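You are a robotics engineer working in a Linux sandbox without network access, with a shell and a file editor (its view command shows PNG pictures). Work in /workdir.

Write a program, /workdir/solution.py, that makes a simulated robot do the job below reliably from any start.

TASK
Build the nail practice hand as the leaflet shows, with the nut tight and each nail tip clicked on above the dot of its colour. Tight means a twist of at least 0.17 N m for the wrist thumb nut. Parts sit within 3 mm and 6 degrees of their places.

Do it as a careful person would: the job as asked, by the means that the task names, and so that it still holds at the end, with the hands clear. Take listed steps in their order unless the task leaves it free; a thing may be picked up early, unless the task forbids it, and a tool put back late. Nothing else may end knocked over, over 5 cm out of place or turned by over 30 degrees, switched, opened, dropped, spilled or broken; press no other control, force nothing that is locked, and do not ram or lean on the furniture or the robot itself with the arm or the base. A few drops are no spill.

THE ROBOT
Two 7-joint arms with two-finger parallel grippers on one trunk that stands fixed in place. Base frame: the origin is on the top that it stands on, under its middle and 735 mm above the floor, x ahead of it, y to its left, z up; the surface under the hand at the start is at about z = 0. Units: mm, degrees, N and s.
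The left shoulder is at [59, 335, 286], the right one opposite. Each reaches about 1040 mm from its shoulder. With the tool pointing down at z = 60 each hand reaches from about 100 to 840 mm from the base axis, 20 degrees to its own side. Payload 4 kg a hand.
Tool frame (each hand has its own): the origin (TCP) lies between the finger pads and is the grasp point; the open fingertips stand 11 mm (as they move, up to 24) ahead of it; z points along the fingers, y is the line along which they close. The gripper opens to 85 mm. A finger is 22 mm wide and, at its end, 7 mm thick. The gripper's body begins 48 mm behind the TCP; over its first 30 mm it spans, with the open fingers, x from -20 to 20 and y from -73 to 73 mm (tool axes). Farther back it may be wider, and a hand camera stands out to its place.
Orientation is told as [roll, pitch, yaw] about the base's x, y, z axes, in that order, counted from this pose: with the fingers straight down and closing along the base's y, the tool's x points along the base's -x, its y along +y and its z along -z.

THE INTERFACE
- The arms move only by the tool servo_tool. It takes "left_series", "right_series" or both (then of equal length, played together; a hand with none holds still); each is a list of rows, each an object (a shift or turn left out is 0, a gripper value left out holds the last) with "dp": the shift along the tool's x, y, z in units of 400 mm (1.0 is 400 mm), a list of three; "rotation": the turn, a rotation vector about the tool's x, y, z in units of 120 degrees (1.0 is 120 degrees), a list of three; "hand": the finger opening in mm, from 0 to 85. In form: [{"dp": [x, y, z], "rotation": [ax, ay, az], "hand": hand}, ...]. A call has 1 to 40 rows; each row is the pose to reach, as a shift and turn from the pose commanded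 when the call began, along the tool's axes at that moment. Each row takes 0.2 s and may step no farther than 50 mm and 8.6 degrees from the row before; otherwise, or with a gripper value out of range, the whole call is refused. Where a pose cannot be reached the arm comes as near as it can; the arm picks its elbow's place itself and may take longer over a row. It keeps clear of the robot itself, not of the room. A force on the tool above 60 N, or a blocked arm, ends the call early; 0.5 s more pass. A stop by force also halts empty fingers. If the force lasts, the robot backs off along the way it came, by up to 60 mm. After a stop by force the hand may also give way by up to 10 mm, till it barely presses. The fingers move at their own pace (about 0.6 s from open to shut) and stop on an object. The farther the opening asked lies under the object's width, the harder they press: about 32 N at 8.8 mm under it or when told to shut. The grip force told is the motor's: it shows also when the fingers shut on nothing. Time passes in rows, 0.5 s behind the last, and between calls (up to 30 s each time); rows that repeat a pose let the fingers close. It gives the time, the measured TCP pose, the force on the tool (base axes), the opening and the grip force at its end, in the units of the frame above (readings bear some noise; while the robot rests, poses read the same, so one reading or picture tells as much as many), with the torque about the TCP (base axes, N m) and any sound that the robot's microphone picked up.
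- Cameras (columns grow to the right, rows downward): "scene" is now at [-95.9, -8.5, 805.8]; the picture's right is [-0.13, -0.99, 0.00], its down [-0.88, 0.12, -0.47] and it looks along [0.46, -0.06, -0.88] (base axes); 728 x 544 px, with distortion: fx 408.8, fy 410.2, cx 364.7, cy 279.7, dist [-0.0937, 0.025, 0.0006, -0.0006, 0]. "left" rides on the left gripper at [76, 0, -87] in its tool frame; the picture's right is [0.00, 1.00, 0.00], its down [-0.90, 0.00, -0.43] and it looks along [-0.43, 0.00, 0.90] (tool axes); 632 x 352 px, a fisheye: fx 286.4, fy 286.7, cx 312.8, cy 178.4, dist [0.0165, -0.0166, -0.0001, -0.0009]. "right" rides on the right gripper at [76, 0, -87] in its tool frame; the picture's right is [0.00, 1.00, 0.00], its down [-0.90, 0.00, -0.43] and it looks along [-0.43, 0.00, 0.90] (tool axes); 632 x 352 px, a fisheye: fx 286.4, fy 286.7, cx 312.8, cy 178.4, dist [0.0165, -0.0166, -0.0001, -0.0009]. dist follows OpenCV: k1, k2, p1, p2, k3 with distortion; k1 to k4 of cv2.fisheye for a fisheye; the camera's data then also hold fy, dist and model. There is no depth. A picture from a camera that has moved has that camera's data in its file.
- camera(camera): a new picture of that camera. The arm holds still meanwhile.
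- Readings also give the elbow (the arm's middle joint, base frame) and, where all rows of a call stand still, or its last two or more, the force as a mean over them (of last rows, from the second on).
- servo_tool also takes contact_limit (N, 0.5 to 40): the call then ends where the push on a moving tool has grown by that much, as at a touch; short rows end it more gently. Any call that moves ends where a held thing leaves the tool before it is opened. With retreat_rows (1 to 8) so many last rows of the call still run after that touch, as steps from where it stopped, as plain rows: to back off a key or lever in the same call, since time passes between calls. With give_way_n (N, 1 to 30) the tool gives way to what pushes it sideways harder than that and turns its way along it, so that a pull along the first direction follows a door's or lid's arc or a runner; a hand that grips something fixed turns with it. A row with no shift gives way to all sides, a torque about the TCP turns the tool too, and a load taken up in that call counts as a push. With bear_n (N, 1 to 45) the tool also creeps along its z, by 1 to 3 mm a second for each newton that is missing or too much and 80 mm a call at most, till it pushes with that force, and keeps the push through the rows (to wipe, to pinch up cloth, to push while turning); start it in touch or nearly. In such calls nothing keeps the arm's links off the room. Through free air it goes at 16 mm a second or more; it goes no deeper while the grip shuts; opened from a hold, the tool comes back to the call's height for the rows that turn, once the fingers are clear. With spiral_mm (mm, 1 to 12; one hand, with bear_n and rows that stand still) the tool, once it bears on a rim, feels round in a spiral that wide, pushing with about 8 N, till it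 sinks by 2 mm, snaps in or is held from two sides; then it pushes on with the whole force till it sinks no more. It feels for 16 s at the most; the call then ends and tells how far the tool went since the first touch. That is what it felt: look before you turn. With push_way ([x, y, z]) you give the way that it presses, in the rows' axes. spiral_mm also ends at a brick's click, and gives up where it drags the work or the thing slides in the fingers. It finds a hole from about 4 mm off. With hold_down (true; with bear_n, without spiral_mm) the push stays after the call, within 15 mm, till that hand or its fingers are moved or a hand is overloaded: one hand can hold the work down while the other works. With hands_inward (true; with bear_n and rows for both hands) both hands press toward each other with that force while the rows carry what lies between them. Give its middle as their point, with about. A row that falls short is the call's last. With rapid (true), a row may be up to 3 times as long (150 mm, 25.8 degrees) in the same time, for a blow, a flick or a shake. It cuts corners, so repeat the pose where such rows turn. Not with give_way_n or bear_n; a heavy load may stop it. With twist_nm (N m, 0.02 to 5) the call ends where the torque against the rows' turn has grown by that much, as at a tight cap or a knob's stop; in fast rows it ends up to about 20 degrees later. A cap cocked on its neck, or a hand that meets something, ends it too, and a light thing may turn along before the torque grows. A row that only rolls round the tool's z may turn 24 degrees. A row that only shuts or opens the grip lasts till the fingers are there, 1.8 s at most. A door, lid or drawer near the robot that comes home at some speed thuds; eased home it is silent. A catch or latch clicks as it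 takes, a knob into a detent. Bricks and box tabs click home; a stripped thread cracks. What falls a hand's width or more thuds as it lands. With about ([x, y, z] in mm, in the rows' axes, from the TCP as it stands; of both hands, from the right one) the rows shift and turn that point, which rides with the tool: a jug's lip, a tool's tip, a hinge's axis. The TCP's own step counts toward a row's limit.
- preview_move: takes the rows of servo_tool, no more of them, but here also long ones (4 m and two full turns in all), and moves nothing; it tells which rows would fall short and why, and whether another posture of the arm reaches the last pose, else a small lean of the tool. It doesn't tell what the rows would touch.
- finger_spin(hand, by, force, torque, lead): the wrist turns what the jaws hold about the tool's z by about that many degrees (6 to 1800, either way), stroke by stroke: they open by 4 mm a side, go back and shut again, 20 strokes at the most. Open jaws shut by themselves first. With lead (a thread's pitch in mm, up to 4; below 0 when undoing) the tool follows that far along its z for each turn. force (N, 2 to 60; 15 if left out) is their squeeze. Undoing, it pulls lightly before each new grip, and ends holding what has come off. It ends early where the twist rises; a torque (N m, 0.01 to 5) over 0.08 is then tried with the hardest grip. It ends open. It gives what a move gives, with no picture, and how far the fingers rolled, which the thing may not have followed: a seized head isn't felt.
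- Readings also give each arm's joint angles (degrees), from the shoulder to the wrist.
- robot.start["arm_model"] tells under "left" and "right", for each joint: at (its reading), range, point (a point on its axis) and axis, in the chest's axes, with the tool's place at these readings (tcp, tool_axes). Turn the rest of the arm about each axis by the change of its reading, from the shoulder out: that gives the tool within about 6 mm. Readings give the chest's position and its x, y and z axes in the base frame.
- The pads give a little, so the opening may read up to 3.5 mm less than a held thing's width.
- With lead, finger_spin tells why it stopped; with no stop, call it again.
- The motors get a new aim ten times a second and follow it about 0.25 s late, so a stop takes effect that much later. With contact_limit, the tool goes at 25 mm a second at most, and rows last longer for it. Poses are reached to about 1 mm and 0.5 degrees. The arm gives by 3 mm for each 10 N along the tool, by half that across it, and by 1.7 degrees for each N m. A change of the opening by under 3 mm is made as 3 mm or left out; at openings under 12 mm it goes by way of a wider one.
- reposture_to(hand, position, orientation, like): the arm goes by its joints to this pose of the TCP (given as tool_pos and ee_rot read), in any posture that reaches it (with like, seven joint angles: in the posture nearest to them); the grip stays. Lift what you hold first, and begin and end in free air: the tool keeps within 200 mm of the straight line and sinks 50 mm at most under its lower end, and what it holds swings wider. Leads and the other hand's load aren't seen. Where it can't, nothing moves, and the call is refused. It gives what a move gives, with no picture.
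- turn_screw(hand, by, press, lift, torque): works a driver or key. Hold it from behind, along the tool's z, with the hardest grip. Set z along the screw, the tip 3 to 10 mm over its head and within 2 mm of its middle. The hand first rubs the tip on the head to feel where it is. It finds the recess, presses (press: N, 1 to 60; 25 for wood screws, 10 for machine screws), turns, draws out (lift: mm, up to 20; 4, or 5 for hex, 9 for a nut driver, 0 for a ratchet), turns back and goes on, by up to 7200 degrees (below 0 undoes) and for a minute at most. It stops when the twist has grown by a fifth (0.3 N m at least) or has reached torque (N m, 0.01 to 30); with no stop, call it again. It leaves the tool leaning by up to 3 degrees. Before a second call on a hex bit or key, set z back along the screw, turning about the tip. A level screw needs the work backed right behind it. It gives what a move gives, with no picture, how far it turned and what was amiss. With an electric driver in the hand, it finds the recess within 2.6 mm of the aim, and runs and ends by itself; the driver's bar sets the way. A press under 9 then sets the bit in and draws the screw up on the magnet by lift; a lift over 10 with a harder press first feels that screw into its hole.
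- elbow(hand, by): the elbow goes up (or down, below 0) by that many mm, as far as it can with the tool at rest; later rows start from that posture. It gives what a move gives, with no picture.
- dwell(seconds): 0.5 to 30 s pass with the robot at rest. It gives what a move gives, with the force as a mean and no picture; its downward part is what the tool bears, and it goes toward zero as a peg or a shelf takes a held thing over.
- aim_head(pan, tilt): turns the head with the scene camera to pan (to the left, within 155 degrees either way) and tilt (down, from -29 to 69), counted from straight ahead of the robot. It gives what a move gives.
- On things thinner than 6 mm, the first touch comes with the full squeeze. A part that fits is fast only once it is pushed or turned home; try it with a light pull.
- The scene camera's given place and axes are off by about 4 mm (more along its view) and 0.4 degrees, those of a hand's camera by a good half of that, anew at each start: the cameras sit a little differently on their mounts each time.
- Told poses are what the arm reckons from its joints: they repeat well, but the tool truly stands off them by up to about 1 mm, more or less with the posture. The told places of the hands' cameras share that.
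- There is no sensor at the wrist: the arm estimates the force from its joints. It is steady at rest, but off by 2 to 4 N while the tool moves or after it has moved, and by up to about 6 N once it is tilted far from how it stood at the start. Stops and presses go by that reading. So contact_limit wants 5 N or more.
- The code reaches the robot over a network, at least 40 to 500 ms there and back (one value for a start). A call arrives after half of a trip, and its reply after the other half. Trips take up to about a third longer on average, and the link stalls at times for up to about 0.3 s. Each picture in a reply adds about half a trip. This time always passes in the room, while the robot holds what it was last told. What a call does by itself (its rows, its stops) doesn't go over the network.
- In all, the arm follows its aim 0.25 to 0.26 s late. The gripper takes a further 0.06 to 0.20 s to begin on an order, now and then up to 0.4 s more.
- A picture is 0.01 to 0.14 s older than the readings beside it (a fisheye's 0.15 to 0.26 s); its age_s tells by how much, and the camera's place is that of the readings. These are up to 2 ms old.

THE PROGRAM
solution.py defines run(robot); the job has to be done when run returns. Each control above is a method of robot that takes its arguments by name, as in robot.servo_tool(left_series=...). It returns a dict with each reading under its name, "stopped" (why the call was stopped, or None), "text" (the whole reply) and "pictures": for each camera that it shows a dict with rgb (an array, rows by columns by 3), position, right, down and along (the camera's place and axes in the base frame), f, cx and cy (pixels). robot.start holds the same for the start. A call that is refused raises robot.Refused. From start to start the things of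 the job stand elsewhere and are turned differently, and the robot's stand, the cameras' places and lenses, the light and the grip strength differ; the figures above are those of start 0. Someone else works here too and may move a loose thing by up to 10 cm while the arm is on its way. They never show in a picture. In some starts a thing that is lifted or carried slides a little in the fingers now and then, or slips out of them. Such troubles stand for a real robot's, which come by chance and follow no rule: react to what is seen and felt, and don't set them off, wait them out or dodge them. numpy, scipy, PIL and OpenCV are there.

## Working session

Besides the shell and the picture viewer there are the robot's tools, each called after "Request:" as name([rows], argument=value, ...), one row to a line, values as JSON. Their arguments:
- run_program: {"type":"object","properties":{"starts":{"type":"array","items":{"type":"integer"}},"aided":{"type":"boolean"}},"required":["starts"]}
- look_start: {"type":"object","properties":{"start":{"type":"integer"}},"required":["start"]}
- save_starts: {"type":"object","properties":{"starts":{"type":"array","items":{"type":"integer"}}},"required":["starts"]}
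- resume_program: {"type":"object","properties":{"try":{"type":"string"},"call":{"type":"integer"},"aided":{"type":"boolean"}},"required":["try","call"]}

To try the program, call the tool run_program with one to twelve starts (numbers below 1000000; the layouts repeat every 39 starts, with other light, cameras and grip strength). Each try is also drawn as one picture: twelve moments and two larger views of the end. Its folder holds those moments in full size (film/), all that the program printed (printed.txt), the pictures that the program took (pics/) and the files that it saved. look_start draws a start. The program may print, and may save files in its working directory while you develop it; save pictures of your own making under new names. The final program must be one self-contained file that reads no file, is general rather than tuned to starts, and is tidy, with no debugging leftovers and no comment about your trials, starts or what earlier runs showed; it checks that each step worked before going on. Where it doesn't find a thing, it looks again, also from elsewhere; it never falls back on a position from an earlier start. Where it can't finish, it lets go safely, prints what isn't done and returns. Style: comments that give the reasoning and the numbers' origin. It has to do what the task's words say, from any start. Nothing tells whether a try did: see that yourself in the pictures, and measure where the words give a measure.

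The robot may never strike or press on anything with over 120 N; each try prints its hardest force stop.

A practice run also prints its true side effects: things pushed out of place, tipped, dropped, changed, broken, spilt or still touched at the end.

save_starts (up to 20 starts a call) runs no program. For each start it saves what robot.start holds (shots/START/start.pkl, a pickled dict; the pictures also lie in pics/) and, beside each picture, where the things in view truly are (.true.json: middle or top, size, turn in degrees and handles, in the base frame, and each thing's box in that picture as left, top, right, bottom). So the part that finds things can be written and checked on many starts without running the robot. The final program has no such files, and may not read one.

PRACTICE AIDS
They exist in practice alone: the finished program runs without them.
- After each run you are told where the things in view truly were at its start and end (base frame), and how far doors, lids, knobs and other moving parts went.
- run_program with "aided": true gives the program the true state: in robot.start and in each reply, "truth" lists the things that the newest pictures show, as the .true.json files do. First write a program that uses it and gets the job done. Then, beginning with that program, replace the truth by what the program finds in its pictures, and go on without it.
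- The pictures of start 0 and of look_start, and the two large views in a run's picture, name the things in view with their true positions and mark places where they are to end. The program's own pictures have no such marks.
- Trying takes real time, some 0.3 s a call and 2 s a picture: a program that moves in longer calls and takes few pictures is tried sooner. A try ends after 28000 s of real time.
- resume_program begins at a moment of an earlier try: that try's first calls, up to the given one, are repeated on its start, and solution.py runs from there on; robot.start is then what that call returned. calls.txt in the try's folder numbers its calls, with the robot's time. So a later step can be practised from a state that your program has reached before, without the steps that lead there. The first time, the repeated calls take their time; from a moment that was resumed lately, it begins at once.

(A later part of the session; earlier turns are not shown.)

```bash
cd /workdir && cat src/70_skills.py
```

```text
# --------------------------------------------------------------------------
# Handling the loose parts
# --------------------------------------------------------------------------
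HOVER = 40.0  # over a hold: the pads clear the parts, and the camera still sees them large


def measure_lying(cell, part, pictures):
    """Measure a loose part from close by; what turns out to be something else is struck off the list."""
    guess = levelled(part.pose, cell.ground(part.pose.p))
    pictures = cell.masked(pictures, guess.p, part)
    found = fit_lying(pictures, part.kind, guess)
    if part.kind in TIPS and part.either_way:
        turned = fit_lying(pictures, part.kind, levelled(found.pose, guess.p[2]) * HALF_TURN)
        print(f"  ways {merit(found):.3f} {merit(turned):.3f}")  # DEV
        found = turned if merit(turned) > merit(found) + 0.02 else found
    print("  located", part.kind, show(found.pose), f"{found.match:.2f} {found.seen:.2f} {found.scatter:.2f}", tru(part.kind, part.pose.p))  # DEV
    if found.match < least_match(part.kind, 0) - 0.15:
        cell.forget(part, mirage=True)
        raise Outdated(f"the {part.kind} is not where it was")
    part.pose, part.score = levelled(found.pose), found.match
    clear = [picture for picture in pictures if picture.shows(part.pose.out(footprint(part.kind))).all()]
    if part.kind in TIPS and clear:
        gaps = colour_gaps(tip_colour(clear[0], part.pose))
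        likeliest = min((kind for kind in TIPS if kind in cell.wanted()), key=gaps.get)
        print("  colour", {k: round(float(v), 1) for k, v in gaps.items() if v < 2})  # DEV
        if gaps[likeliest] < gaps[part.kind] - 0.5:
            part.kind = likeliest
            raise Outdated(f"seen from close by, this is the {likeliest}")


def locate(cell, part, hold, opening):
    """Measure a loose part and what lies round it, and end hovering over the hold."""
    planned = part.pose
    pictures = cell.two_views(hold.arm, (planned * hold.tool).raised(HOVER), planned.out(points_of(part.kind)), opening)
    take_stock(cell, pictures[0], but=part)
    measure_lying(cell, part, pictures)
    if differ(planned, part.pose, 4, 8):
        raise Outdated(f"the {part.kind} lies otherwise than planned for")


def lower(arm, goal, limit=8.0):
    """Go down to the goal till something is met. Gives the height left to go."""
    if arm.aim.p[2] - goal.p[2] > 22:
        arm.line(goal.raised(16), contact_limit=limit + 6, step=20.0)
    if arm.pose.p[2] - goal.p[2] < 22:
        arm.line(goal, step=4.0, rest=1, contact_limit=limit)
    return arm.pose.p[2] - goal.p[2]


def withdraw(arm, height=HOVER):
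    arm.line(arm.pose.raised(height), rest=1, step=15.0)


def roomy_opening(cell, part, pose, hold):
    """As wide as the things round the part allow."""
    play = next((play for play in (14, 10) if jaw_gap(cell, part, pose * hold.tool, hold.width, play) > 1.5), 6)
    return min(hold.width + play, WIDE_OPEN)


def pick(cell, part, hold):
    """Take a part in one hand, and measure how it sits there."""
    arm = hold.arm
    locate(cell, part, hold, roomy_opening(cell, part, part.pose, hold))
    if not usable(cell, part, part.pose, [hold], margin=0.2):
        raise Outdated(f"there is no room for the jaws beside the {part.kind}")
    arm.set_jaws(roomy_opening(cell, part, part.pose, hold))
    tool = part.pose * hold.tool
    if lower(arm, tool) > 1.5:
        raise Trouble(f"the jaws don't get down beside the {part.kind}")
    print("  at grip", tool.step_to(arm.pose), arm.force)  # DEV
    arm.follow([arm.aim] * 3, opening=max(hold.width - 15, 0), pressing=True)  # 9 mm under it gives the full grip
    if abs(arm.opening - hold.width) > 2.5:
        cell.forget(part, mirage=True)
        raise Trouble(f"the jaws closed to {arm.opening} mm on the {part.kind}")
    # Closing shifts and turns the part only toward the middle between the jaws.
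    found = cell.measure([cell.photo(arm)], part, part.pose, [0.5, 2, 0.05, 0.05, 0.05, 4], 3, axes=turn_z(arm.pose.yaw))
    print("  gripped", arm.opening, arm.reading("gripper_force"), part.pose.step_to(found.pose), f"{found.match:.2f}")  # DEV
    cell.forget(part)
    arm.taken_from, arm.grip = part.pose, arm.opening
    arm.held, part.pose = part, arm.pose.inverse() * found.pose
    arm.line(arm.aim.raised(HOVER), step=12.0)


def in_hand(arm, picture):
    """Measure the held part anew: it may have slid along the pads, or swung between them. Gives the match."""
    part, solids = arm.held, SHAPES[arm.held.kind]
    picture, guess, axes = picture.without(solids), arm.pose * part.pose, turn_z(arm.pose.yaw)
    found = fit([picture], solids, guess, [0.4, 0.6, 0.2, 0.5, 1.0, 1.0], reach=2, axes=axes)
    slid = fit([picture], solids, guess, [5, 1, 2, 1, 8, 2], reach=8, axes=axes)
    slid = fit([picture], solids, slid.pose, [2, 1, 1, 1, 4, 1], reach=2.5, axes=axes)
    for f in (found, slid): d = guess.step_to(f.pose); print("  in hand", d[:3] @ axes, d[3:] @ axes, f"{f.match:.2f} {f.seen:.2f} {f.scatter:.2f}", show(f.pose), tru(part.kind, guess.p))  # DEV
    if slid.match > found.match + 0.12:
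        found = slid
    part.pose = arm.pose.inverse() * found.pose
    return found.match


def let_go(arm, play):
    """Take off any push, then open the jaws a little. Gives the part, with its pose in the base frame."""
    part, tool = arm.held, arm.pose
    if np.linalg.norm(arm.aim.p - tool.p) > 2:
        arm.line(tool, rest=1, pressing=True)
    arm.held, part.pose = None, tool * part.pose
    arm.follow([tool] * 3, opening=min(arm.grip + play, WIDE_OPEN), pressing=True)
    return part


def put_down(cell, arm, pose):
    cell.go(arm, pose.raised(HOVER) * arm.held.pose.inverse())
    in_hand(arm, cell.photo(arm))
    lower(arm, pose.raised(-1.5) * arm.held.pose.inverse(), limit=6.0)
    part = let_go(arm, 8.0)
    part.pose = levelled(part.pose, pose.p[2])
    cell.loose.append(part)
    withdraw(arm)


def push(cell, arm, unloaded, force):
    """Push straight down till the force is reached or a snap is heard."""
    snaps = cell.snaps
    for _ in range(14):
        missing = force - (arm.force - unloaded)[2]
        if cell.snaps > snaps or missing < 2:
            break
        arm.line(arm.aim.raised(-np.clip(missing / 3.3, 1.5, 4)), step=1.5, rest=2, pressing=True)  # 3.3 N a mm at most
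        print("  push", arm.pose.p, arm.force - unloaded, cell.snaps - snaps)  # DEV


def slide(cell, part, hold, goal):
    """Slide a part by pressing on it: the pads hold on it better than it does on the ground."""
    arm = hold.arm
    locate(cell, part, hold, hold.width)
    start, top, goal = part.pose, part.pose * hold.tool, levelled(goal, part.pose.p[2])
    if lower(arm, top.raised(3)) > 2:
        raise Trouble(f"the jaws meet something over the {part.kind}")
    unloaded = arm.force
    arm.line(top.raised(-3 if part.kind in TIPS else -4), step=2.0, rest=2, pressing=True)  # the arm gives: some 5 N
    path = between(start, goal, 6.0, 2.0)
    if part.kind in LARGE:
        push(cell, arm, unloaded, 12.0)  # so that its own weight adds little to its friction
        if abs(wrap(goal.yaw - start.yaw)) > 0.3 * np.linalg.norm(goal.p - start.p):
            # On the spot the ground resists a turn more than the pads can, but hardly while the part goes in circles.
            path = [pose.shifted(np.clip(cell.gap(pose.out(footprint(part.kind)), but=part) - 2, 0, 7) * toward(45 * k))
                    for k, pose in enumerate(path)]
    print("  pressed", top.step_to(arm.pose), arm.force - unloaded)  # DEV
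    pressed = start.inverse() * arm.aim
    rows = [pose * pressed for pose in path + [goal] * 3]
    for k in range(0, len(rows), 40):
        arm.follow(rows[k:k + 40], pressing=True)
    print("  slid", start.step_to(goal), arm.force - unloaded)  # DEV
    withdraw(arm)
    part.pose = goal
    cell.forget(part)  # it may have lagged behind
    glance(cell, goal.p, 220)
    print("  now", show(goal), tru(part.kind, goal.p))  # DEV


class Clamp:
    """The back between both hands. `frame` is the pose that they are told to hold it at."""

    def __init__(self, cell, part, holds):
        self.cell, self.part, self.holds, self.frame = cell, part, holds, part.pose
        self.arms = [hold.arm for hold in holds]
        middles = [hold.tool.out((0, 0, fingertip_reach(hold.width))) * (1, 1, 0) for hold in holds]
        inward = (middles[1] - middles[0]) / np.linalg.norm(middles[1] - middles[0])
        self.inward, self.gap = [inward, -inward], CLAMP_PLAY
        self.unloaded = None  # the force readings before the hands close in

    def tools(self, frame, gap):
        return [frame * hold.tool.shifted(-gap * way) for hold, way in zip(self.holds, self.inward)]

    def move(self, frame, gap=None, step=12.0, **options):
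        frames = between(self.frame, frame, step, 3.0)
        stages = list(zip(frames, np.linspace(self.gap, self.gap if gap is None else gap, len(frames) + 1)[1:]))
        for k in range(0, len(stages), 30):
            self.frame, self.gap = stages[k:k + 30][-1]
            rows = [self.tools(*stage) for stage in stages[k:k + 30]] + [self.tools(self.frame, self.gap)] * 3
            series = {f"{arm.side}_series": arm.rows(poses) for arm, poses in zip(self.arms, zip(*rows))}
            stopped = self.cell.call("servo_tool", **series, **options)["stopped"]
            for arm, tool in zip(self.arms, rows[-1]):
                arm.aim = arm.pose if stopped else tool
            if stopped:
                raise Trouble(f"the hands were stopped round the back: {stopped}")
        print("  clamp", show(frame), round(self.gap, 1), *[(arm.aim.step_to(arm.pose), arm.force) for arm in self.arms])  # DEV

    def squeeze(self):
        return np.mean([(unloaded - arm.force) @ (self.frame.R @ way)
                        for arm, unloaded, way in zip(self.arms, self.unloaded, self.inward)])

    def take(self):
        (lead, mate), cell, part = self.arms, self.cell, self.part
        locate(cell, part, self.holds[0], CLAMP_OPENING)
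        if not all(usable(cell, part, part.pose, [hold], play=0, margin=2.0) for hold in self.holds):
            raise Outdated("there is no room for the jaws beside the back")
        self.frame = part.pose.raised(HOVER)
        near, far = self.tools(self.frame, self.gap)
        lead.line(near)
        if not mate.travel(self.tools(self.frame.raised(25), 30.0)[1], CLAMP_OPENING):
            raise Trouble(f"the {mate.side} arm finds no way to the back")
        mate.line(far)
        self.move(part.pose.raised(14))
        self.move(part.pose, step=4.0, contact_limit=10)
        self.unloaded = [arm.force for arm in self.arms]
        for gap in (-3.0, -6.0, -8.0, -10.0):  # the arms give by about half a millimetre a newton
            self.move(self.frame, gap=gap)
            print("  squeeze", round(self.squeeze(), 1))  # DEV
            if self.squeeze() > 13:
                break
        found = cell.measure([cell.photo(lead)], part, part.pose, level_spread(2, height=0.05, turn=3), reach=4)
        print("  clamped", part.pose.step_to(found.pose), f"{found.match:.2f} {found.seen:.2f}")  # DEV
        if self.squeeze() < 6 or found.match < 0.45:
            self.open()
            raise Trouble("the hands get no hold of the back")
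        cell.forget(part)
        lead.held, lead.grip, part.pose = part, 0.0, lead.pose.inverse() * found.pose

    def carry(self, goal):
        """To over the goal, by way of the carrying height."""
        path = carry_poses(self.frame, goal)
        self.move(path[0])
        self.sight()
        self.move(path[-1])

    def sight(self):
        """(true pose of the back, picture)."""
        lead, solids = self.arms[0], SHAPES["back"]
        picture, guess = self.cell.photo(lead), lead.pose * self.part.pose
        found = fit([picture.without(solids)], solids, guess, [2, 2, 2, 2, 2, 2], reach=5)
        print("  back", guess.step_to(found.pose), f"{found.match:.2f} {found.seen:.2f} squeeze {self.squeeze():.0f}", show(found.pose), tru("back", found.pose.p))  # DEV
        if found.match < 0.4 or found.pose.tilt > 12:
            raise Trouble("the back has slipped between the hands")
        self.part.pose = lead.pose.inverse() * found.pose
        return found.pose, picture

    def put_back(self, place):
        path = carry_poses(self.frame, place)
        try:
            for pose in (path[0], path[-1], place.raised(3)):
                self.move(pose)
        finally:
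            self.open()

    def open(self):
        self.arms[0].held = None
        self.move(self.frame, gap=CLAMP_PLAY)
        self.move(self.frame.raised(50))
```

```bash
cd /workdir && cat src/75_mount.py src/80_job.py
```

```text
# --------------------------------------------------------------------------
# Putting the parts on
# --------------------------------------------------------------------------
NUT_LEAD_IN = 6.5  # a nut that is only set on the stud stands this much over its seat
NUT_TWIST = 0.24  # N m: the 0.17 asked for, and room for the error of the wrist's estimate


def seats_for(tips):
    """All seats in the leaflet's order; `tips` are the kinds of tip from the thumb to the little finger."""
    holes, middle = np.c_[PIN_HOLES[::-1], (0, 0)], np.zeros((1, 3))
    palm = Seat("palm", PALM_ON_REST, None, holes, STUD_TOP - REST_TOP)
    fingers = [Seat(kind, PALM_ON_REST * flat(*peg, LEDGE, direction) * flat(*-ring_of(kind)), palm,
                    np.array([ring_of(kind), tenon_of(kind)]), PEG_TOP - LEDGE) for kind, peg, direction, _ in DIGITS]
    back = Seat("back", PALM_ON_REST.raised(BLOCK_TOP), None, holes, STUD_TOP - REST_TOP - BLOCK_TOP)
    nut = Seat("nut", back.pose * flat(*PIN_HOLES[1], BACK_TOP), back, middle, back.depth - BACK_TOP)
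    nails = [Seat(tip, finger.pose * flat(0, tenon_of(finger.kind)[1] - SOCKET, NAIL_BED), finger, middle, 3.0)
             for tip, finger in zip(tips, fingers)]
    # The jaws need room beside a finger, so those that have the least between their neighbours go first.
    return [palm, *(fingers[k] for k in (4, 1, 0, 3, 2)), back, nut, *nails]


def sight_seat(cell, arm, hover, seat):
    """(true pose of the seat, last picture). The hand ends at `hover`."""
    pictures = cell.two_views(arm, hover, (cell.rest * seat.pose).out(seat.focus))
    rest = cell.confirm_rest(pictures)
    target = rest * seat.pose
    if seat.base:  # on their pins and in their cradles the parts have about a millimetre of play
        base, anchor = rest * seat.base.pose, target.out(seat.focus[0])
        found = cell.measure(pictures, seat.base, base, level_spread(1.5, turn=2.0), reach=4)
        print("  base", seat.base.kind, base.step_to(found.pose), f"{found.match:.2f} {found.seen:.2f}", tru(seat.base.kind, base.p), show(found.pose))  # DEV
        if found.match < 0.35:
            raise Trouble(f"the {seat.base.kind} is not in its place")
        target = target.shifted(found.pose.out(base.into(anchor)) - anchor)
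    return target, pictures[-1]


def aim_at(cell, arm, seat):
    """Hover over the seat, and find the tool pose that puts the held part there."""
    target = cell.rest * seat.pose
    target, picture = sight_seat(cell, arm, levelled(target, CARRY_HEIGHT) * arm.held.pose.inverse(), seat)
    if in_hand(arm, picture) < 0.3:
        raise Trouble(f"the {seat.kind} has shifted in the jaws")
    return target * arm.held.pose.inverse()


def offsets_round(radius):
    """Sideways offsets to try in turn when a part misses its peg."""
    return [np.zeros(3)] + [radius * ring * toward(angle + 45 * ring) for ring in (1, 2) for angle in (0, 180, 90, 270)]


def set_on(cell, arm, seat):
    """Lower the held part onto its pins, peg or stud, and let go."""
    proud = NUT_LEAD_IN + 1 if seat.kind == "nut" else 0.0
    for offset in [np.zeros(3)] + offsets_round(1.1):
        tool = aim_at(cell, arm, seat).shifted(offset)
        arm.line(tool.raised(seat.depth + 4), rest=1)
        free = arm.force  # DEV
        short = lower(arm, tool.raised(proud - 2.5)) - 2.5
        print("  down", round(short, 1), tool.step_to(arm.pose), arm.force - free, arm.reading("ft_torque"))  # DEV
        if short < 1.8:
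            let_go(arm, 7.0)
            return withdraw(arm)
        arm.line(arm.aim.raised(seat.depth + 6))
    raise Trouble(f"the {seat.kind} doesn't go on")


def set_on_back(cell, part, holds, seat):
    """Carry the back with both hands, and steer it down over the stud and the guide pin by sight."""
    clamp = Clamp(cell, part, holds)
    hover = carry_poses(part.pose, cell.rest * seat.pose)[-1] * holds[0].tool
    target = sight_seat(cell, holds[0].arm, hover, seat)[0]  # first, for the back will hide the pins
    clamp.take()
    start = clamp.frame

    def steer(height, offset):
        """Gives how much higher the back ends than it should."""
        clamp.move(levelled(target.shifted(offset), height) * clamp.sight()[0].inverse() * clamp.frame, step=3.0)
        return clamp.sight()[0].p[2] - height

    try:
        clamp.carry(target)
        cell.confirm_rest([clamp.sight()[1]])
        for offset in offsets_round(1.3)[:5]:
            steer(CARRY_HEIGHT - 4, offset)
            # The jaws end level with the back's underside, so it drops the last 4 mm onto the palm.
            if all(steer(height, offset) < 3.5 for height in (STUD_TOP - 7, GUIDE_TOP - 5)):
                return clamp.open()
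            clamp.move(clamp.frame.raised(CARRY_HEIGHT - clamp.frame.p[2]), step=6.0)
        raise Trouble("the back doesn't go onto its pins")
    except Trouble:
        clamp.put_back(start)
        raise


def set_on_tip(cell, arm, seat):
    """Find the tenon with the tip's socket, push the tip home and let go."""
    snaps, along = cell.snaps, (cell.rest * seat.pose).R[:, 1]

    def try_at(tool, deeper_than):
        """Touch lightly, and push on if the tip sinks so deep. Gives how high it stood at the touch."""
        arm.line(arm.pose.raised(max(tool.p[2] + 7 - arm.pose.p[2], 0)))
        arm.line(tool.raised(7), rest=2)
        unloaded = arm.force
        arm.line(tool.raised(-1.5), step=2.0, rest=2, pressing=True)
        height = arm.pose.p[2] - tool.p[2]
        print("  touch", tool.step_to(arm.pose), arm.force - unloaded, cell.snaps - snaps)  # DEV
        if height < deeper_than and cell.snaps == snaps:
            push(cell, arm, unloaded, 22.0)
        return height

    try_at(aim_at(cell, arm, seat), 2.2)  # on top of the tenon it stands about 2.5 mm high, over it 1 mm
    if cell.snaps == snaps:
        # Heights are good to a millimetre only, but their differences to much less: so feel the tenon's top first.
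        withdraw(arm, 10)
        tool = aim_at(cell, arm, seat)
        deep = try_at(tool.shifted(3.5 * along), -np.inf) - 0.9
        if not any(try_at(tool.shifted(offset), deep) < deep or cell.snaps > snaps for offset in offsets_round(1.2)):
            arm.held.pose, arm.taken_from = arm.held.pose * HALF_TURN, arm.taken_from * HALF_TURN
            arm.held.either_way = False
            raise Trouble(f"the {seat.kind} finds no tenon, and may be the wrong way round")
    seat.fast = cell.snaps > snaps
    let_go(arm, 7.0)
    withdraw(arm)


def sits(cell, seat, pictures):
    """The part's true pose if it is seen at its seat, else None."""
    pose = cell.confirm_rest(pictures) * seat.pose
    heights = (0, NUT_LEAD_IN) if seat.kind == "nut" else (0, 5) if seat.kind == "back" else (0,)
    found = best_of(cell.measure(pictures, seat, pose.raised(height), level_spread(2, 1.5, 3), reach=3) for height in heights)
    print("  sits", seat.kind, pose.step_to(found.pose), f"{found.match:.2f} {found.seen:.2f}", tru(seat.kind, found.pose.p), "wanted", show(pose))  # DEV
    return found.pose if found.match > 0.42 and not differ(found.pose, pose, 3, 6) else None


def approach_seated(cell, seat, holds, opening):
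    """Hover over a part that is on its seat, with the easiest of the holds. Gives (arm, tool pose of that hold)."""
    pose = cell.rest * seat.pose
    holds = usable(cell, seat, pose, holds, margin=0.5)
    if not holds:
        raise Trouble(f"no arm gets at the {seat.kind} on the hand")
    hold = holds[0]
    pose = sits(cell, seat, cell.two_views(hold.arm, (pose * hold.tool).raised(HOVER), pose.out(seat.focus), opening))
    if pose is None:
        raise Trouble(f"the {seat.kind} is not on its seat")
    return hold.arm, levelled(pose) * hold.tool


def tighten(cell, seat):
    """Spin the nut down its 6 turns of thread, 1 mm each, till the twist is reached."""
    arm, tool = approach_seated(cell, seat, [hold for hold in pinches(cell, "nut") if hold.mounts], 35.0)
    if lower(arm, tool) > 1.5:
        raise Trouble("the jaws don't get down beside the nut")
    for _ in range(6):
        reply = arm.command("finger_spin", by=1800, force=20, torque=NUT_TWIST, lead=1.0)
        print("  spin", arm.pose.p, arm.force, tool.p)  # DEV
        if reply["stopped"]:
            break
    arm.set_jaws(max(arm.opening, 32))
    withdraw(arm)
    pose = sits(cell, seat, [cell.photo(arm)])
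    if "torque asked for" not in (reply["stopped"] or "") or pose is None or pose.p[2] > seat.pose.p[2] + 3:
        raise Trouble(f"the nut is not tight: {reply['stopped']}")


def press_home(cell, seat):
    """Press a tip that has not clicked in the jaws; a push fit takes 45 N at the most."""
    arm, tool = approach_seated(cell, seat, presses(cell, seat.kind), 0.0)
    lower(arm, tool.raised(4))
    snaps = cell.snaps
    push(cell, arm, arm.force, 46.0)
    arm.line(tool.raised(HOVER), step=10.0, rest=1)
    if cell.snaps == snaps:
        raise Trouble(f"the {seat.kind} doesn't click on")


# --------------------------------------------------------------------------
# The job
# --------------------------------------------------------------------------
MOST_TROUBLES, MOST_ROUNDS = 7, 25  # for one part


def prepare(cell):
    """Find the large things, calibrate the hands' cameras on the rest, and read its dots."""
    for arm in cell.arms:  # nothing is known of the table yet, so go straight up first
        arm.line(arm.pose.raised(max(PARK_HEIGHT - arm.pose.p[2], 0)))
    for attempts_left in (3, 2, 1, 0):
        try:
            survey(cell)
            cell.seats = seats_for(read_dots(cell, [picture for arm in cell.arms for picture in calibrate(cell, arm)]))
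            return
        except Trouble as trouble:
            if not attempts_left:
                raise
            print(f"Looking again: {trouble}.")


def next_move(cell, seat):
    """The next thing to do toward filling this seat."""
    if not cell.stock_taken:  # all parts have to be known, for the jaws must keep clear of them
        for tray in cell.trays:
            glance(cell, tray.pose.p, 270)
        search(cell, KIT, (250,))
        cell.stock_taken = True
    search(cell, [seat.kind], (250, 180))
    parts = sorted((part for part in cell.loose if part.kind == seat.kind), key=lambda part: -part.score)
    if not parts:
        cell.mirages.clear()
        raise Trouble(f"the {seat.kind} is not to be found")
    errands = [Errand(cell, part, seat.pose) for part in parts[:cell.wanted()[seat.kind]]]
    for margin in (2.0, 1.0, 0.3):
        moves = [move for errand in errands if (move := errand.next_move(margin))]
        if moves:
            return min(moves, key=lambda move: move.how != "mount")
    # Other parts may be in the way: take the nearest one elsewhere.
    place = parts[0].pose.p
    for other in sorted(cell.loose, key=lambda part: np.linalg.norm(part.pose.p - place))[1:5]:
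        its_seat = next(each for each in cell.seats if each.kind == other.kind)
        if np.linalg.norm(other.pose.p - place) < 280 and (move := Errand(cell, other, its_seat.pose).stopover(1.0, place)):
            return move
    cell.forget(parts[0])
    raise Trouble(f"no arm gets hold of the {seat.kind}")


def carry_out(cell, move, seat):
    part, hold = move.part, move.holds[0]
    print(f"-- {move.how} {part.kind}", [(h.arm.side, np.round(heading_and_lean(part.pose * h.tool)).tolist()) for h in move.holds], move.goal and show(move.goal), len(REC.log))  # DEV
    if move.how == "slide":
        return slide(cell, part, hold, move.goal)
    if part.kind == "back":
        set_on_back(cell, part, move.holds, seat)
    else:
        pick(cell, part, hold)
        if move.how == "carry":
            return put_down(cell, hold.arm, move.goal)
        (set_on_tip if part.kind in TIPS else set_on)(cell, hold.arm, seat)
    cell.built.append(seat)
    if sits(cell, seat, [cell.photo(hold.arm)]) is None:
        raise Trouble(f"the {seat.kind} is not seen on its seat")


def free_hands(cell):
    """Put back what is held, or else set it down on the spot, and lift the hands clear."""
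    for arm in cell.arms:
        if arm.held:
            try:
                put_down(cell, arm, arm.taken_from)
            except Trouble as trouble:
                print(f"Letting go here: {trouble}.")
        if arm.held:
            lower(arm, arm.pose.raised(-150))
            cell.last_seen[arm.held.kind] = let_go(arm, 8.0).pose.p
        if arm.lowest(arm.pose, arm.opening) < CARRY_HEIGHT:
            if arm.reading("gripper_force") > 5:
                arm.set_jaws(min(arm.opening + 8, WIDE_OPEN))
            withdraw(arm, 50)


def inspect(cell, seat):
    """Whether the part is on its seat, seen from close by with empty hands."""
    picture = cell.look_at((cell.rest * seat.pose).p, 160)
    return picture is not None and sits(cell, seat, [picture]) is not None


def recover(cell, seat):
    """After a trouble: empty the hands, find the rest again, and see whether the part is on or not."""
    free_hands(cell)
    survey(cell)
    picture = cell.look_at(cell.rest.p + REST_TOP * UP, 230)
    if picture:
        cell.check_rest([picture])
    if seat in cell.built:
        cell.built.remove(seat)
    if inspect(cell, seat):
        cell.built.append(seat)
    else:
        seat.fast = False


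def install(cell, seat):
    """Fetch a part, put it on and fasten it, however many tries that takes within reason."""
    troubles, upset = 0, False
    for arm in cell.arms:
        arm.setbacks.clear()
    for _ in range(MOST_ROUNDS):
        try:
            if upset:
                recover(cell, seat)
                upset = False
            if seat not in cell.built:
                carry_out(cell, next_move(cell, seat), seat)
            if seat in cell.built:
                if not seat.fast and seat.kind in ("nut", *TIPS):
                    (tighten if seat.kind == "nut" else press_home)(cell, seat)
                seat.fast = True
                return
        except Outdated as news:
            print(f"Planning anew: {news}.")
        except Trouble as trouble:
            print(f"Trying again: {trouble}.")
            for arm in cell.arms:
                arm.setbacks.append(arm.aim.R)
            troubles, upset = troubles + 1, True
            if troubles == MOST_TROUBLES:
                break
    raise Trouble(f"the {seat.kind} could not be put on")


def stand_clear(cell):
    try:
        free_hands(cell)
        for arm in cell.arms:
            arm.park()
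    except Trouble as trouble:
        print(f"The arms stay where they are: {trouble}.")


def run(robot):
    cell = Cell(robot)
    try:
        prepare(cell)
        for seat in cell.seats:
            print("==", seat.kind, len(REC.log))  # DEV
            try:
                install(cell, seat)
            except Trouble as trouble:
                if seat.kind not in TIPS:  # each step needs those before it; only the tips don't
                    raise
                print(f"Going on without it: {trouble}.")
                free_hands(cell)
    except Trouble as trouble:
        print(f"Stopping: {trouble}.")
    stand_clear(cell)
    left = [seat.kind for seat in cell.seats if not seat.fast] if cell.seats else KIT
    print(f"Not done: {', '.join(left)}." if left else "The hand is built, its nut tight and all tips clicked on.")
```

```bash
cd /workdir && cat src/20_vision.py src/25_parts.py
```

```text
# --------------------------------------------------------------------------
# Seeing: pictures, and fitting a known shape to the edges in them
# --------------------------------------------------------------------------
OWN = (0, 0, 0)  # as a tint: whatever tells the piece's own colour from its surroundings
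ANY = (1, 1, 1)  # as a tint: any change from the surroundings, for a white thing on white with shaded sides


class Solid:
    """A convex piece of a thing, given by points; a flat one is a mark on a face (a hole, a dot).

    `tint` holds the weights of red, green and blue whose sum rises on stepping into its outline;
    pieces of one tint merge into one outline. Without a tint it only hides what lies behind it.
    """

    def __init__(self, points, tint=None, weight=1.0):
        self.points, self.tint, self.weight = np.array(points, float), tint, weight
        self.planes = None
        if np.ptp(self.points[:, 2]) > 0:
            hull = ConvexHull(self.points)
            self.points, self.planes = self.points[hull.vertices], np.unique(hull.equations.round(6), axis=0)
        self.low, self.high = self.points.min(0), self.points.max(0)

    def distance(self, points):
        """Below zero inside; rather too small off the corners."""
        return (points @ self.planes[:, :3].T + self.planes[:, 3]).max(1)

    def rim(self, eye, spacing):
        """Points along the outline as seen from `eye`, and the outline's outward normals in space."""
        rays = self.points - eye
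        axis = rays.mean(0) / np.linalg.norm(rays.mean(0))
        across = np.cross(axis, np.eye(3)[np.argmin(np.abs(axis))])
        seen = (rays @ np.stack([across, np.cross(axis, across)], 1)) / (rays @ axis)[:, None]
        corners = self.points[cv2.convexHull(np.float32(1000 * seen), returnPoints=False)[:, 0]]
        sides = np.roll(corners, -1, 0) - corners
        normals = np.cross(sides, corners - eye)
        lengths = np.linalg.norm(normals, axis=1)
        normals /= lengths[:, None] + 1e-9
        normals *= np.sign(np.sum(normals * (corners - self.points.mean(0))))
        ends = np.cumsum(lengths) / np.linalg.norm(rays.mean(0))
        count = max(int(ends[-1] / spacing), 12)
        along = (np.arange(count) + 0.5) * ends[-1] / count
        k = np.searchsorted(ends, along)
        share = 1 - (ends[k] - along) / np.diff(ends, prepend=0)[k]
        return corners[k] + share[:, None] * sides[k], normals[k]

    def crossed(self, eye, points, behind=False, margin=0.0):
        """Whether it lies between the eye and each point; with `behind`, anywhere on that line of sight."""
        if self.planes is None:
            return np.zeros(len(points), bool)
        height = self.planes[:, :3] @ eye + self.planes[:, 3] - margin
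        slope = (points - eye) @ self.planes[:, :3].T
        cuts = -height / np.where(np.abs(slope) < 1e-9, 1e-9, slope)
        enters = np.where(slope < 0, cuts, 0).max(1)
        leaves = np.where(slope >= 0, cuts, np.inf).min(1)
        return (enters < leaves) & (behind | (enters < 1 - (1.0 + 2 * margin) / np.linalg.norm(points - eye, axis=1)))


def circle(x, y, z, radius, count=24):
    return np.array([(x, y, z) + radius * toward(angle) for angle in np.arange(count) * 360 / count])


def prism(outline, bottom, top):
    return np.array([(x, y, z) for x, y, *_ in outline for z in (bottom, top)])


def oblong(x, y, width, length, corner=0.0):
    """Outline of a rectangle with rounded corners."""
    arcs = np.array([toward(angle)[:2] for angle in range(9, 360, 18)])
    return (x, y) + corner * arcs + np.sign(arcs) * (width / 2 - corner, length / 2 - corner)


def jaw_solids(opening):
    """The jaws as the hand camera sees them, in the tool frame."""
    tip, inner = fingertip_reach(opening), opening / 2
    pad = [(x, inner + y, tip - z) for x in (-11, 11) for y, z in ((0, 0), (7.5, 0), (0, 39), (13, 39))]
    link = [(x, y, z) for x in (-19, 19) for y, z in
            ((inner + 2, tip - 40), (inner + 30, tip - 48), (8, -85), (70, -85))]
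    return [Solid(np.array(points) * (1, side, 1)) for points in (pad, link) for side in (1, -1)]


class Picture:
    """A picture with its camera. `blinds` are (pose, solids) of things known to block the view."""

    def __init__(self, data, mount=np.zeros(6), blinds=()):
        self.rgb, self.blinds = np.float32(data["rgb"]), list(blinds)
        self.focal, self.centre = np.array([data["f"], data["fy"]]), np.array([data["cx"], data["cy"]])
        self.bend, self.fisheye = np.array(data["dist"]), data["model"] == "fisheye"
        axes = Rotation.from_matrix(np.array([data["right"], data["down"], data["along"]]).T)
        self.told = Pose(data["position"], axes.as_matrix())
        self.remount(mount)

    def remount(self, mount):
        self.camera = self.told * flat(0, 0, 0).nudged(mount)

    def behind(self, blinds):
        """The same picture with more things in the way."""
        twin = copy.copy(self)
        twin.blinds = self.blinds + list(blinds)
        return twin

    def without(self, solids):
        """The same picture, for looking at a thing that is among its blinds."""
        twin = copy.copy(self)
        twin.blinds = [blind for blind in self.blinds if blind[1] is not solids]
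        return twin

    def pixels(self, points):
        q = self.camera.into(points)
        off_axis = np.hypot(q[..., 0], q[..., 1]) + 1e-9
        angle = np.minimum(np.arctan2(off_axis, q[..., 2]), 1.3)
        if self.fisheye:
            radius = angle * np.polyval(np.r_[self.bend[::-1], 1], angle ** 2)
        else:  # the tangential terms shift by under a pixel and are left out
            radius = np.tan(angle) * np.polyval(np.r_[self.bend[[4, 1, 0]], 1], np.minimum(np.tan(angle) ** 2, 2))
        return q[..., :2] * (radius / off_axis)[..., None] * self.focal + self.centre

    def colours(self, pixels):
        """Colours at a two-dimensional array of pixel places."""
        return cv2.remap(self.rgb, np.float32(pixels), None, cv2.INTER_LINEAR, borderMode=cv2.BORDER_REPLICATE)

    def frames(self, pixels, margin=3):
        inside = ((pixels > margin) & (pixels < np.array(self.rgb.shape[1::-1]) - 1 - margin)).all(-1)
        if self.fisheye:  # black beyond the lens's circle
            inside &= np.linalg.norm(pixels - self.centre, axis=-1) < 308 - margin
        return inside

    def shows(self, points, margin=1.5):
        clear = self.frames(self.pixels(points))
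        for pose, solids in self.blinds:
            for solid in solids:
                clear &= ~solid.crossed(pose.into(self.camera.p), pose.into(points), margin=margin)
        return clear

    def scale_at(self, point):
        """Millimetres a pixel."""
        return np.linalg.norm(point - self.camera.p) / self.focal[0]


class TopView:
    """A picture laid out on a level square: x along the columns, y along the rows."""

    def __init__(self, picture, centre, size, step):
        self.step, self.corner = step, np.array(centre, float) - (size / 2, size / 2, 0)
        count = int(size / step) + 1
        pixels = picture.pixels(self.place(np.stack(np.meshgrid(np.arange(count), np.arange(count)), -1)))
        self.rgb = picture.colours(pixels)
        coarse = np.arange(0, count + 5, 6)  # hidden parts are found on a coarser grid, to save time
        places = self.place(np.stack(np.meshgrid(coarse, coarse), -1))
        shown = picture.shows(places.reshape(-1, 3)).reshape(places.shape[:2])
        self.shown = np.kron(shown, np.ones((6, 6), bool))[3:count + 3, 3:count + 3] & picture.frames(pixels)

    def place(self, cells):
        cells = np.asarray(cells, float)
        return self.corner + self.step * np.concatenate([cells, 0 * cells[..., :1]], -1)

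    def cell(self, points):
        return (np.asarray(points)[..., :2] - self.corner[:2]) / self.step

    def blurred(self, image, width):
        return cv2.GaussianBlur(np.float32(image), (0, 0), width / self.step)


@dataclass
class Edges:
    """Points of a shape's outline and the edges found next to them in one picture."""
    picture: Picture
    points: np.ndarray  # in the shape's frame
    found: np.ndarray  # pixels
    normals: np.ndarray  # outward, in the picture
    weights: np.ndarray  # 0 where there is no edge
    pieces: np.ndarray  # which solid each point belongs to
    hidden: int  # how many more points are out of sight

    def misses(self, pose):
        return np.sum((self.picture.pixels(pose.out(self.points)) - self.found) * self.normals, 1)


def find_edges(picture, solids, pose, reach):
    """Look up to `reach` pixels to both sides of the outline for a step in each piece's tint."""
    eye, scale = pose.into(picture.camera.p), picture.scale_at(pose.p)
    points, outward, pieces = [], [], []
    for k, solid in enumerate(solids):
        if solid.tint is not None:
            rim, normals = solid.rim(eye, max(3 * scale, np.ptp(solid.points) / 25))
            free = np.ones(len(rim), bool)
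            for other in solids:
                if other is not solid:
                    merges = other.tint == solid.tint
                    free &= ~other.crossed(eye, rim + merges * scale * normals, behind=merges)
            points.append(rim[free])
            outward.append(normals[free])
            pieces += [k] * free.sum()
    points, outward, pieces = np.vstack(points), np.vstack(outward), np.array(pieces, int)
    shown = picture.shows(pose.out(points), margin=1.0 + scale)
    points, outward, pieces = points[shown], outward[shown], pieces[shown]
    if len(points) < 6:
        return None
    pixels = picture.pixels(pose.out(points))
    normals = picture.pixels(pose.out(points + 0.1 * outward)) - pixels
    normals /= np.linalg.norm(normals, axis=1, keepdims=True)
    offsets = np.arange(-round(reach) - 2, round(reach) + 2.1, 0.5)
    lines = pixels[:, None] + offsets[:, None] * normals[:, None]
    sideways = normals[:, None, ::-1] * (1, -1)
    colours = sum(picture.colours(lines + k * sideways) for k in (-1, 0, 1)) / 3
    tints = np.array([solids[k].tint for k in pieces], float)
    for k in set(pieces):
        if solids[k].tint == OWN:
            its = pieces == k
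            inner = picture.pixels(pose.out((points[its] + solids[k].points.mean(0)) / 2))
            contrast = np.median(picture.colours(inner[None])[0], 0) - colours[its, -3:].mean(1)
            contrast -= 0.94 * contrast.mean(1, keepdims=True)  # shade changes brightness more than hue
            tints[its] = contrast / (np.linalg.norm(contrast, axis=1, keepdims=True) + 0.5)
    signal = np.einsum("nsc,nc->ns", colours, tints)
    if solids[0].tint == ANY:
        change = colours - colours[:, -3:].mean(1, keepdims=True)
        change -= 0.85 * change.mean(2, keepdims=True)
        signal = 200 * np.log1p(np.linalg.norm(change, axis=2) / 30)
    fall = -2 * ndimage.gaussian_filter1d(signal, 1.5, order=1, mode="nearest")
    peaks = (fall >= np.roll(fall, 1, 1)) & (fall > np.roll(fall, -1, 1)) & (np.abs(offsets) <= reach + 1)
    liking = np.where(peaks, fall, 0) * np.exp(-0.5 * (offsets / reach) ** 2)
    k, n = np.clip(liking.argmax(1), 1, len(offsets) - 2), np.arange(len(points))
    before, peak, after = fall[n, k - 1], fall[n, k], fall[n, k + 1]
    place = offsets[k] + 0.25 * (after - before) / np.maximum(2 * peak - before - after, 1e-3)
    # Tints are scaled so that grain makes steps of about 1 a pixel, and clear edges 5 or more.
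    weights = np.clip((peak - 1.5) / 4, 0, 1) * peaks[n, k] * [solids[k].weight for k in pieces]
    return Edges(picture, points, pixels + place[:, None] * normals, normals, weights, pieces, int((~shown).sum()))


@dataclass
class Fit:
    pose: Pose
    match: float = 0.0  # share of the visible outline that lies on an edge, 0 to 1
    seen: float = 0.0  # share of the outline that is visible
    scatter: float = 1.0  # of the edges about the outline, in pixels
    edges: list = field(default_factory=list)


def fit(pictures, solids, guess, spread, reach=4.0, axes=np.eye(3)):
    """Shift and turn a shape until its outline lies on the edges of the pictures.

    `spread` tells how far it may be from the guess (3 shifts and 3 turns, along `axes`);
    `reach` (mm) how far from the outline edges are looked for at first.
    """
    # Bright colours bleed outward by up to a pixel, so each tint's outline may also swell as a whole.
    tints = sorted({solid.tint for solid in solids if solid.tint is not None})
    spread = np.r_[np.maximum(spread, 1e-3), [0.25] * len(tints)]

    def moved(step):
        return guess.nudged(np.r_[axes @ step[:3], axes @ step[3:6]])

    step = np.zeros(len(spread))
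    for share in (1.0, 1.0, 0.6, 0.3, 0.0, 0.0):
        reaches = [max(share * reach / picture.scale_at(guess.p), 2.0) for picture in pictures]
        sets = [find_edges(picture, solids, moved(step), r) for picture, r in zip(pictures, reaches)]
        sets = [edges for edges in sets if edges]
        if not sets:
            return Fit(guess)
        weights = np.concatenate([edges.weights for edges in sets])
        pieces = [solids[k] for edges in sets for k in edges.pieces]
        swells = np.array([6 + tints.index(piece.tint) for piece in pieces])

        def misses(step):
            pose = moved(step)
            return np.concatenate([edges.misses(pose) for edges in sets]) + step[swells]

        miss = misses(step)
        slopes = np.stack([misses(step + 0.05 * e) - miss for e in np.eye(len(step))], 1) / 0.05
        for _ in range(3):  # Gauss-Newton; an edge far from the others' consensus counts less and less
            trust = weights / (1 + (miss / (0.5 * max(reaches))) ** 2) ** 2
            step = step - np.linalg.solve((slopes.T * trust) @ slopes + np.diag(spread ** -2.0),
                                          (slopes.T * trust) @ miss + step / spread ** 2)
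            miss = misses(step)
    return Fit(moved(step), match=weights @ np.exp(-0.5 * miss ** 2) / sum(piece.weight for piece in pieces),
               seen=len(pieces) / (len(pieces) + sum(edges.hidden for edges in sets)),
               scatter=np.sqrt((weights @ np.minimum(miss ** 2, 0.5) + 0.5) / (weights.sum() + 1)), edges=sets)


# --------------------------------------------------------------------------
# The kit, as measured in calibrated pictures. Each frame has its origin under the part's middle;
# fingers and nail tips point along -y.
# --------------------------------------------------------------------------
SKIN, HOLE, WHITE = (1.07, -0.43, -0.43), (-0.3, -0.1, 0.0), (-0.4, 0.0, 0.7)
DARK, GREEN = (-0.1, -0.3, -0.1), (-0.6, 1.0, -0.4)

HAND_OUTLINE = np.array([
    (21.8, 52.9), (9.8, 59.0), (-14.1, 59.1), (-21.9, 57.3), (-29.8, 50.5), (-34.0, 41.8), (-38.6, 28.6),
    (-46.0, 0.1), (-48.4, -24.8), (-48.3, -40.7), (-44.7, -46.5), (-40.0, -49.8), (-20.1, -55.8), (6.9, -59.2),
    (29.9, -54.5), (36.1, -48.3), (43.3, -28.3), (49.8, -2.0), (47.9, 9.0), (39.2, 26.6), (29.4, 42.5)])
BLOCK_OUTLINE = np.vstack([HAND_OUTLINE[:8], [(-48.6, -25.8), (26.9, -25.8), (26.9, 46.6)]])
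PIN_HOLES = np.array([(-8.2, -6.8), (-4.2, 33.1)])  # in palm and back alike; the second takes the stud
LEDGE, BLOCK_TOP, BACK_TOP = 12.0, 24.0, 12.0  # the fingers lie on the palm's ledge, the back on its block
PEG_TOP, RING_TOP, NAIL_BED, TENON_TOP = 23.5, 10.0, 10.5, 12.0
RING_FROM_END, TENON_FROM_END, SOCKET = 8.2, 12.6, 4.0  # the socket lies off the tip's middle, to its blunt end

FINGER_SIZES = {"thumb": (71.0, 21.7), "finger": (89.1, 17.6), "long finger": (103.1, 17.8),
                "little finger": (75.0, 15.4)}
# From the thumb to the little finger: kind, peg on the palm, direction, dot on the rest.
DIGITS = [("thumb", (38.7, 0.1), 55.9, (85.7, 6.8)), ("finger", (26.7, -44.9), 20.9, (46.7, -81.4)),
          ("long finger", (5.7, -48.9), 5.9, (4.6, -104.7)), ("finger", (-16.3, -45.9), -9.1, (-42.1, -87.1)),
          ("little finger", (-38.3, -38.8), -26.1, (-83.0, -59.6))]
# Middle and spread of each colour's hue under all sorts of light; white has none.
HUES = {"red": (1.5, 7.5), "pink": (329.0, 25.0), "purple": (279.0, 25.0), "teal": (176.0, 20.0)}
TIPS = [f"{colour} tip" for colour in (*HUES, "white")]
LARGE = ["palm", "back"]
KIT = ["palm", *(kind for kind, *_ in DIGITS), "back", "nut", *TIPS]

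REST_SIZE, REST_TOP, GUIDE_TOP, STUD_TOP = (196.0, 232.0), 14.0, 47.0, 62.0
PALM_ON_REST = flat(-11.7, 46.5, REST_TOP)
TRAY_SIZE, TRAY_FLOOR, TRAY_RIM = (280.0, 240.0), 4.0, 9.0

# The leaflet stands like an easel. Its print, in brightness 0 to 9, in squares of 20 mm from the top down:
LEAFLET_PRINT = """777777777777777999998 899757998778998799987 998999999999999999897 832369766897677986787
                   511268555785557866667 643487656887669866688 899978888999999988888 899757999999999856558
                   999999888996555525328 985799676673324635328 777887555875438622217 877778887999999622337"""
LEAFLET_FOOT, LEAFLET_SLOPE, LEAFLET_TOP = -96.0, 0.64, 265.0


def ring_of(kind):
    return np.array([0.0, FINGER_SIZES[kind][0] / 2 - RING_FROM_END, 0.0])


def tenon_of(kind):
    return np.array([0.0, TENON_FROM_END - FINGER_SIZES[kind][0] / 2, 0.0])


def finger_shape(kind):
    length, width = FINGER_SIZES[kind]
    ring, tenon, end = ring_of(kind)[1], tenon_of(kind)[1], -length / 2

    def section(y, breadth, height):
        return [(side * across * breadth / 2, y, up * height) for side in (1, -1)
                for across, up in ((0.87, 0.0), (1.0, 0.57), (0.68, 0.85), (0.25, 1.0))]

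    knuckles = ring - 12.5 - 0.15 * length, ring + 14.2 - 0.56 * length
    return [Solid(prism(circle(0, ring, 0, 9.2), 0, RING_TOP), SKIN),
            Solid(section(ring - 6, 12.3 + 0.16 * width, 10.3) + section(knuckles[0], width, 16.3)
                  + section(knuckles[1], 0.98 * width, 16.5) + section(end + 18, 0.91 * width, 11.3), SKIN),
            Solid(section(end + 18, 0.91 * width, 11.0) + section(end + 7, 0.86 * width, NAIL_BED)
                  + section(end + 2, 0.7 * width, 9.0) + section(end, 0.43 * width, 6.5), SKIN),
            Solid(circle(0, ring, RING_TOP, 3.3), HOLE, 2.0),
            Solid(prism(oblong(0, tenon, 5.1, 8.1), TENON_TOP - 0.5, TENON_TOP), WHITE, 2.0)]


def tip_shape(tint):
    """An egg, blunt toward the knuckle, with upright sides under a dome."""
    half = [(1.3, 12.2), (3.4, 11.5), (5.2, 9.65), (6.6, 6.1), (7.1, 1.0), (6.55, -4.05), (5.3, -8.1),
            (3.85, -10.65), (1.65, -12.2)]
    return [Solid([(side * x * across, y * along, z) for x, y in half for side in (1, -1) for across, along, z in
                   ((0.98, 0.98, 0.0), (1.0, 1.0, 4.8), (0.8, 0.88, 6.6), (0.3, 0.5, 8.0))], tint)]


def rest_shape():
    solids = [Solid(prism(oblong(0, 0, *REST_SIZE, 16), 0, REST_TOP), DARK, 0.5)]
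    solids += [Solid(circle(*dot, REST_TOP, 5.0), OWN, 2.0) for *_, dot in DIGITS]
    for kind, _, direction, dot in DIGITS:  # a cradle with two cheeks lies 21 mm short of each dot
        cradle = prism(oblong(0, 21, FINGER_SIZES[kind][1] + 7, 14), REST_TOP, REST_TOP + LEDGE + 6)
        solids.append(Solid(flat(*dot, 0, direction).out(cradle)))
    return solids + [Solid(PALM_ON_REST.out(prism(circle(*hole, 0, 3.0, 8), 0, top - REST_TOP)))
                     for hole, top in zip(PIN_HOLES, (GUIDE_TOP, STUD_TOP))]


def rim_shape():
    width, length = TRAY_SIZE
    bars = [oblong(side * (width / 2 - 2.5), 0, 5, length - 12) for side in (1, -1)]
    bars += [oblong(0, side * (length / 2 - 2.5), width - 12, 5) for side in (1, -1)]
    bars += [circle(a * (width / 2 - 8), b * (length / 2 - 8), 0, 6, 8) for a in (1, -1) for b in (1, -1)]
    return [Solid(prism(bar, 0, TRAY_RIM)) for bar in bars]


SHAPES = {
    "rest": rest_shape(),
    "rim": rim_shape(),
    "robot": [*(Solid(prism(circle(60, y, 0, 62, 12), 0, 330)) for y in (-330, 330)),  # the arms' posts and the mast
              Solid(prism(circle(0, 0, 0, 55, 12), 0, 62)), Solid(prism(oblong(10, 0, 140, 56), 60, 114))],
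    **{kind: [Solid(prism(oblong(0, 0, *TRAY_SIZE, 12), 0, TRAY_RIM), tint)]
       for kind, tint in (("green tray", GREEN), ("grey tray", DARK))},
    "leaflet": [Solid([(x, y, z) for x in (-210, 210) for y, z in (
        (LEAFLET_FOOT, 0), (LEAFLET_FOOT + LEAFLET_SLOPE * LEAFLET_TOP, LEAFLET_TOP), (100, LEAFLET_TOP), (100, 0))])],
    "palm": [Solid(prism(HAND_OUTLINE, 0, LEDGE), SKIN), Solid(prism(BLOCK_OUTLINE, 0, BLOCK_TOP), SKIN),
             *(Solid(circle(*hole, BLOCK_TOP, 3.3), HOLE, 2.0) for hole in PIN_HOLES),
             *(Solid(np.vstack([prism(circle(*peg, 0, 2.85, 12), LEDGE, PEG_TOP - 1.5),
                                circle(*peg, PEG_TOP, 1.9, 12)]), WHITE) for _, peg, *_ in DIGITS)],
    "back": [Solid(prism(HAND_OUTLINE, 0, BACK_TOP), SKIN),
             *(Solid(circle(*hole, BACK_TOP, 3.3), HOLE, 2.0) for hole in PIN_HOLES)],
    "nut": [Solid(prism(circle(0, 0, 0, 12.2), 0, 14.0), DARK), Solid(circle(0, 0, 14.0, 3.15), HOLE, 2.0)],
    **{kind: finger_shape(kind) for kind in FINGER_SIZES},
    **{kind: tip_shape(ANY if kind == "white tip" else OWN) for kind in TIPS},
}


@dataclass(eq=False)
class Part:
    kind: str
    pose: Pose  # in the base frame; of a held part in the tool's
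    score: float = 1.0  # how well it matched when it was last seen
    either_way: bool = True  # a nail tip's ends are nearly alike, so a closer look may turn it round


@dataclass(eq=False)
class Seat:
    """A part's place on the hand."""
    kind: str
    pose: Pose  # in the rest's frame
    base: "Seat"  # the part that carries it; None for the rest's own pins
    focus: np.ndarray  # the points that have to be in sight for fitting it, in the part's frame
    depth: float  # how far pin or peg enter it
    fast: bool = False  # the part is on, and tight or clicked if it has to be


@functools.cache
def points_of(kind):
    return np.vstack([solid.points for solid in SHAPES[kind]])


@functools.cache
def footprint(kind):
    """Points round a part's outline, at a height that meets the rims and all other parts."""
    corners = points_of(kind)[:, :2]
    corners = corners[ConvexHull(corners).vertices]
    rim = np.vstack([np.linspace(a, b, int(np.linalg.norm(b - a) / 7) + 1, endpoint=False)
                     for a, b in zip(corners, np.roll(corners, -1, 0))])
    return np.c_[rim, np.full(len(rim), 4.5)]
```

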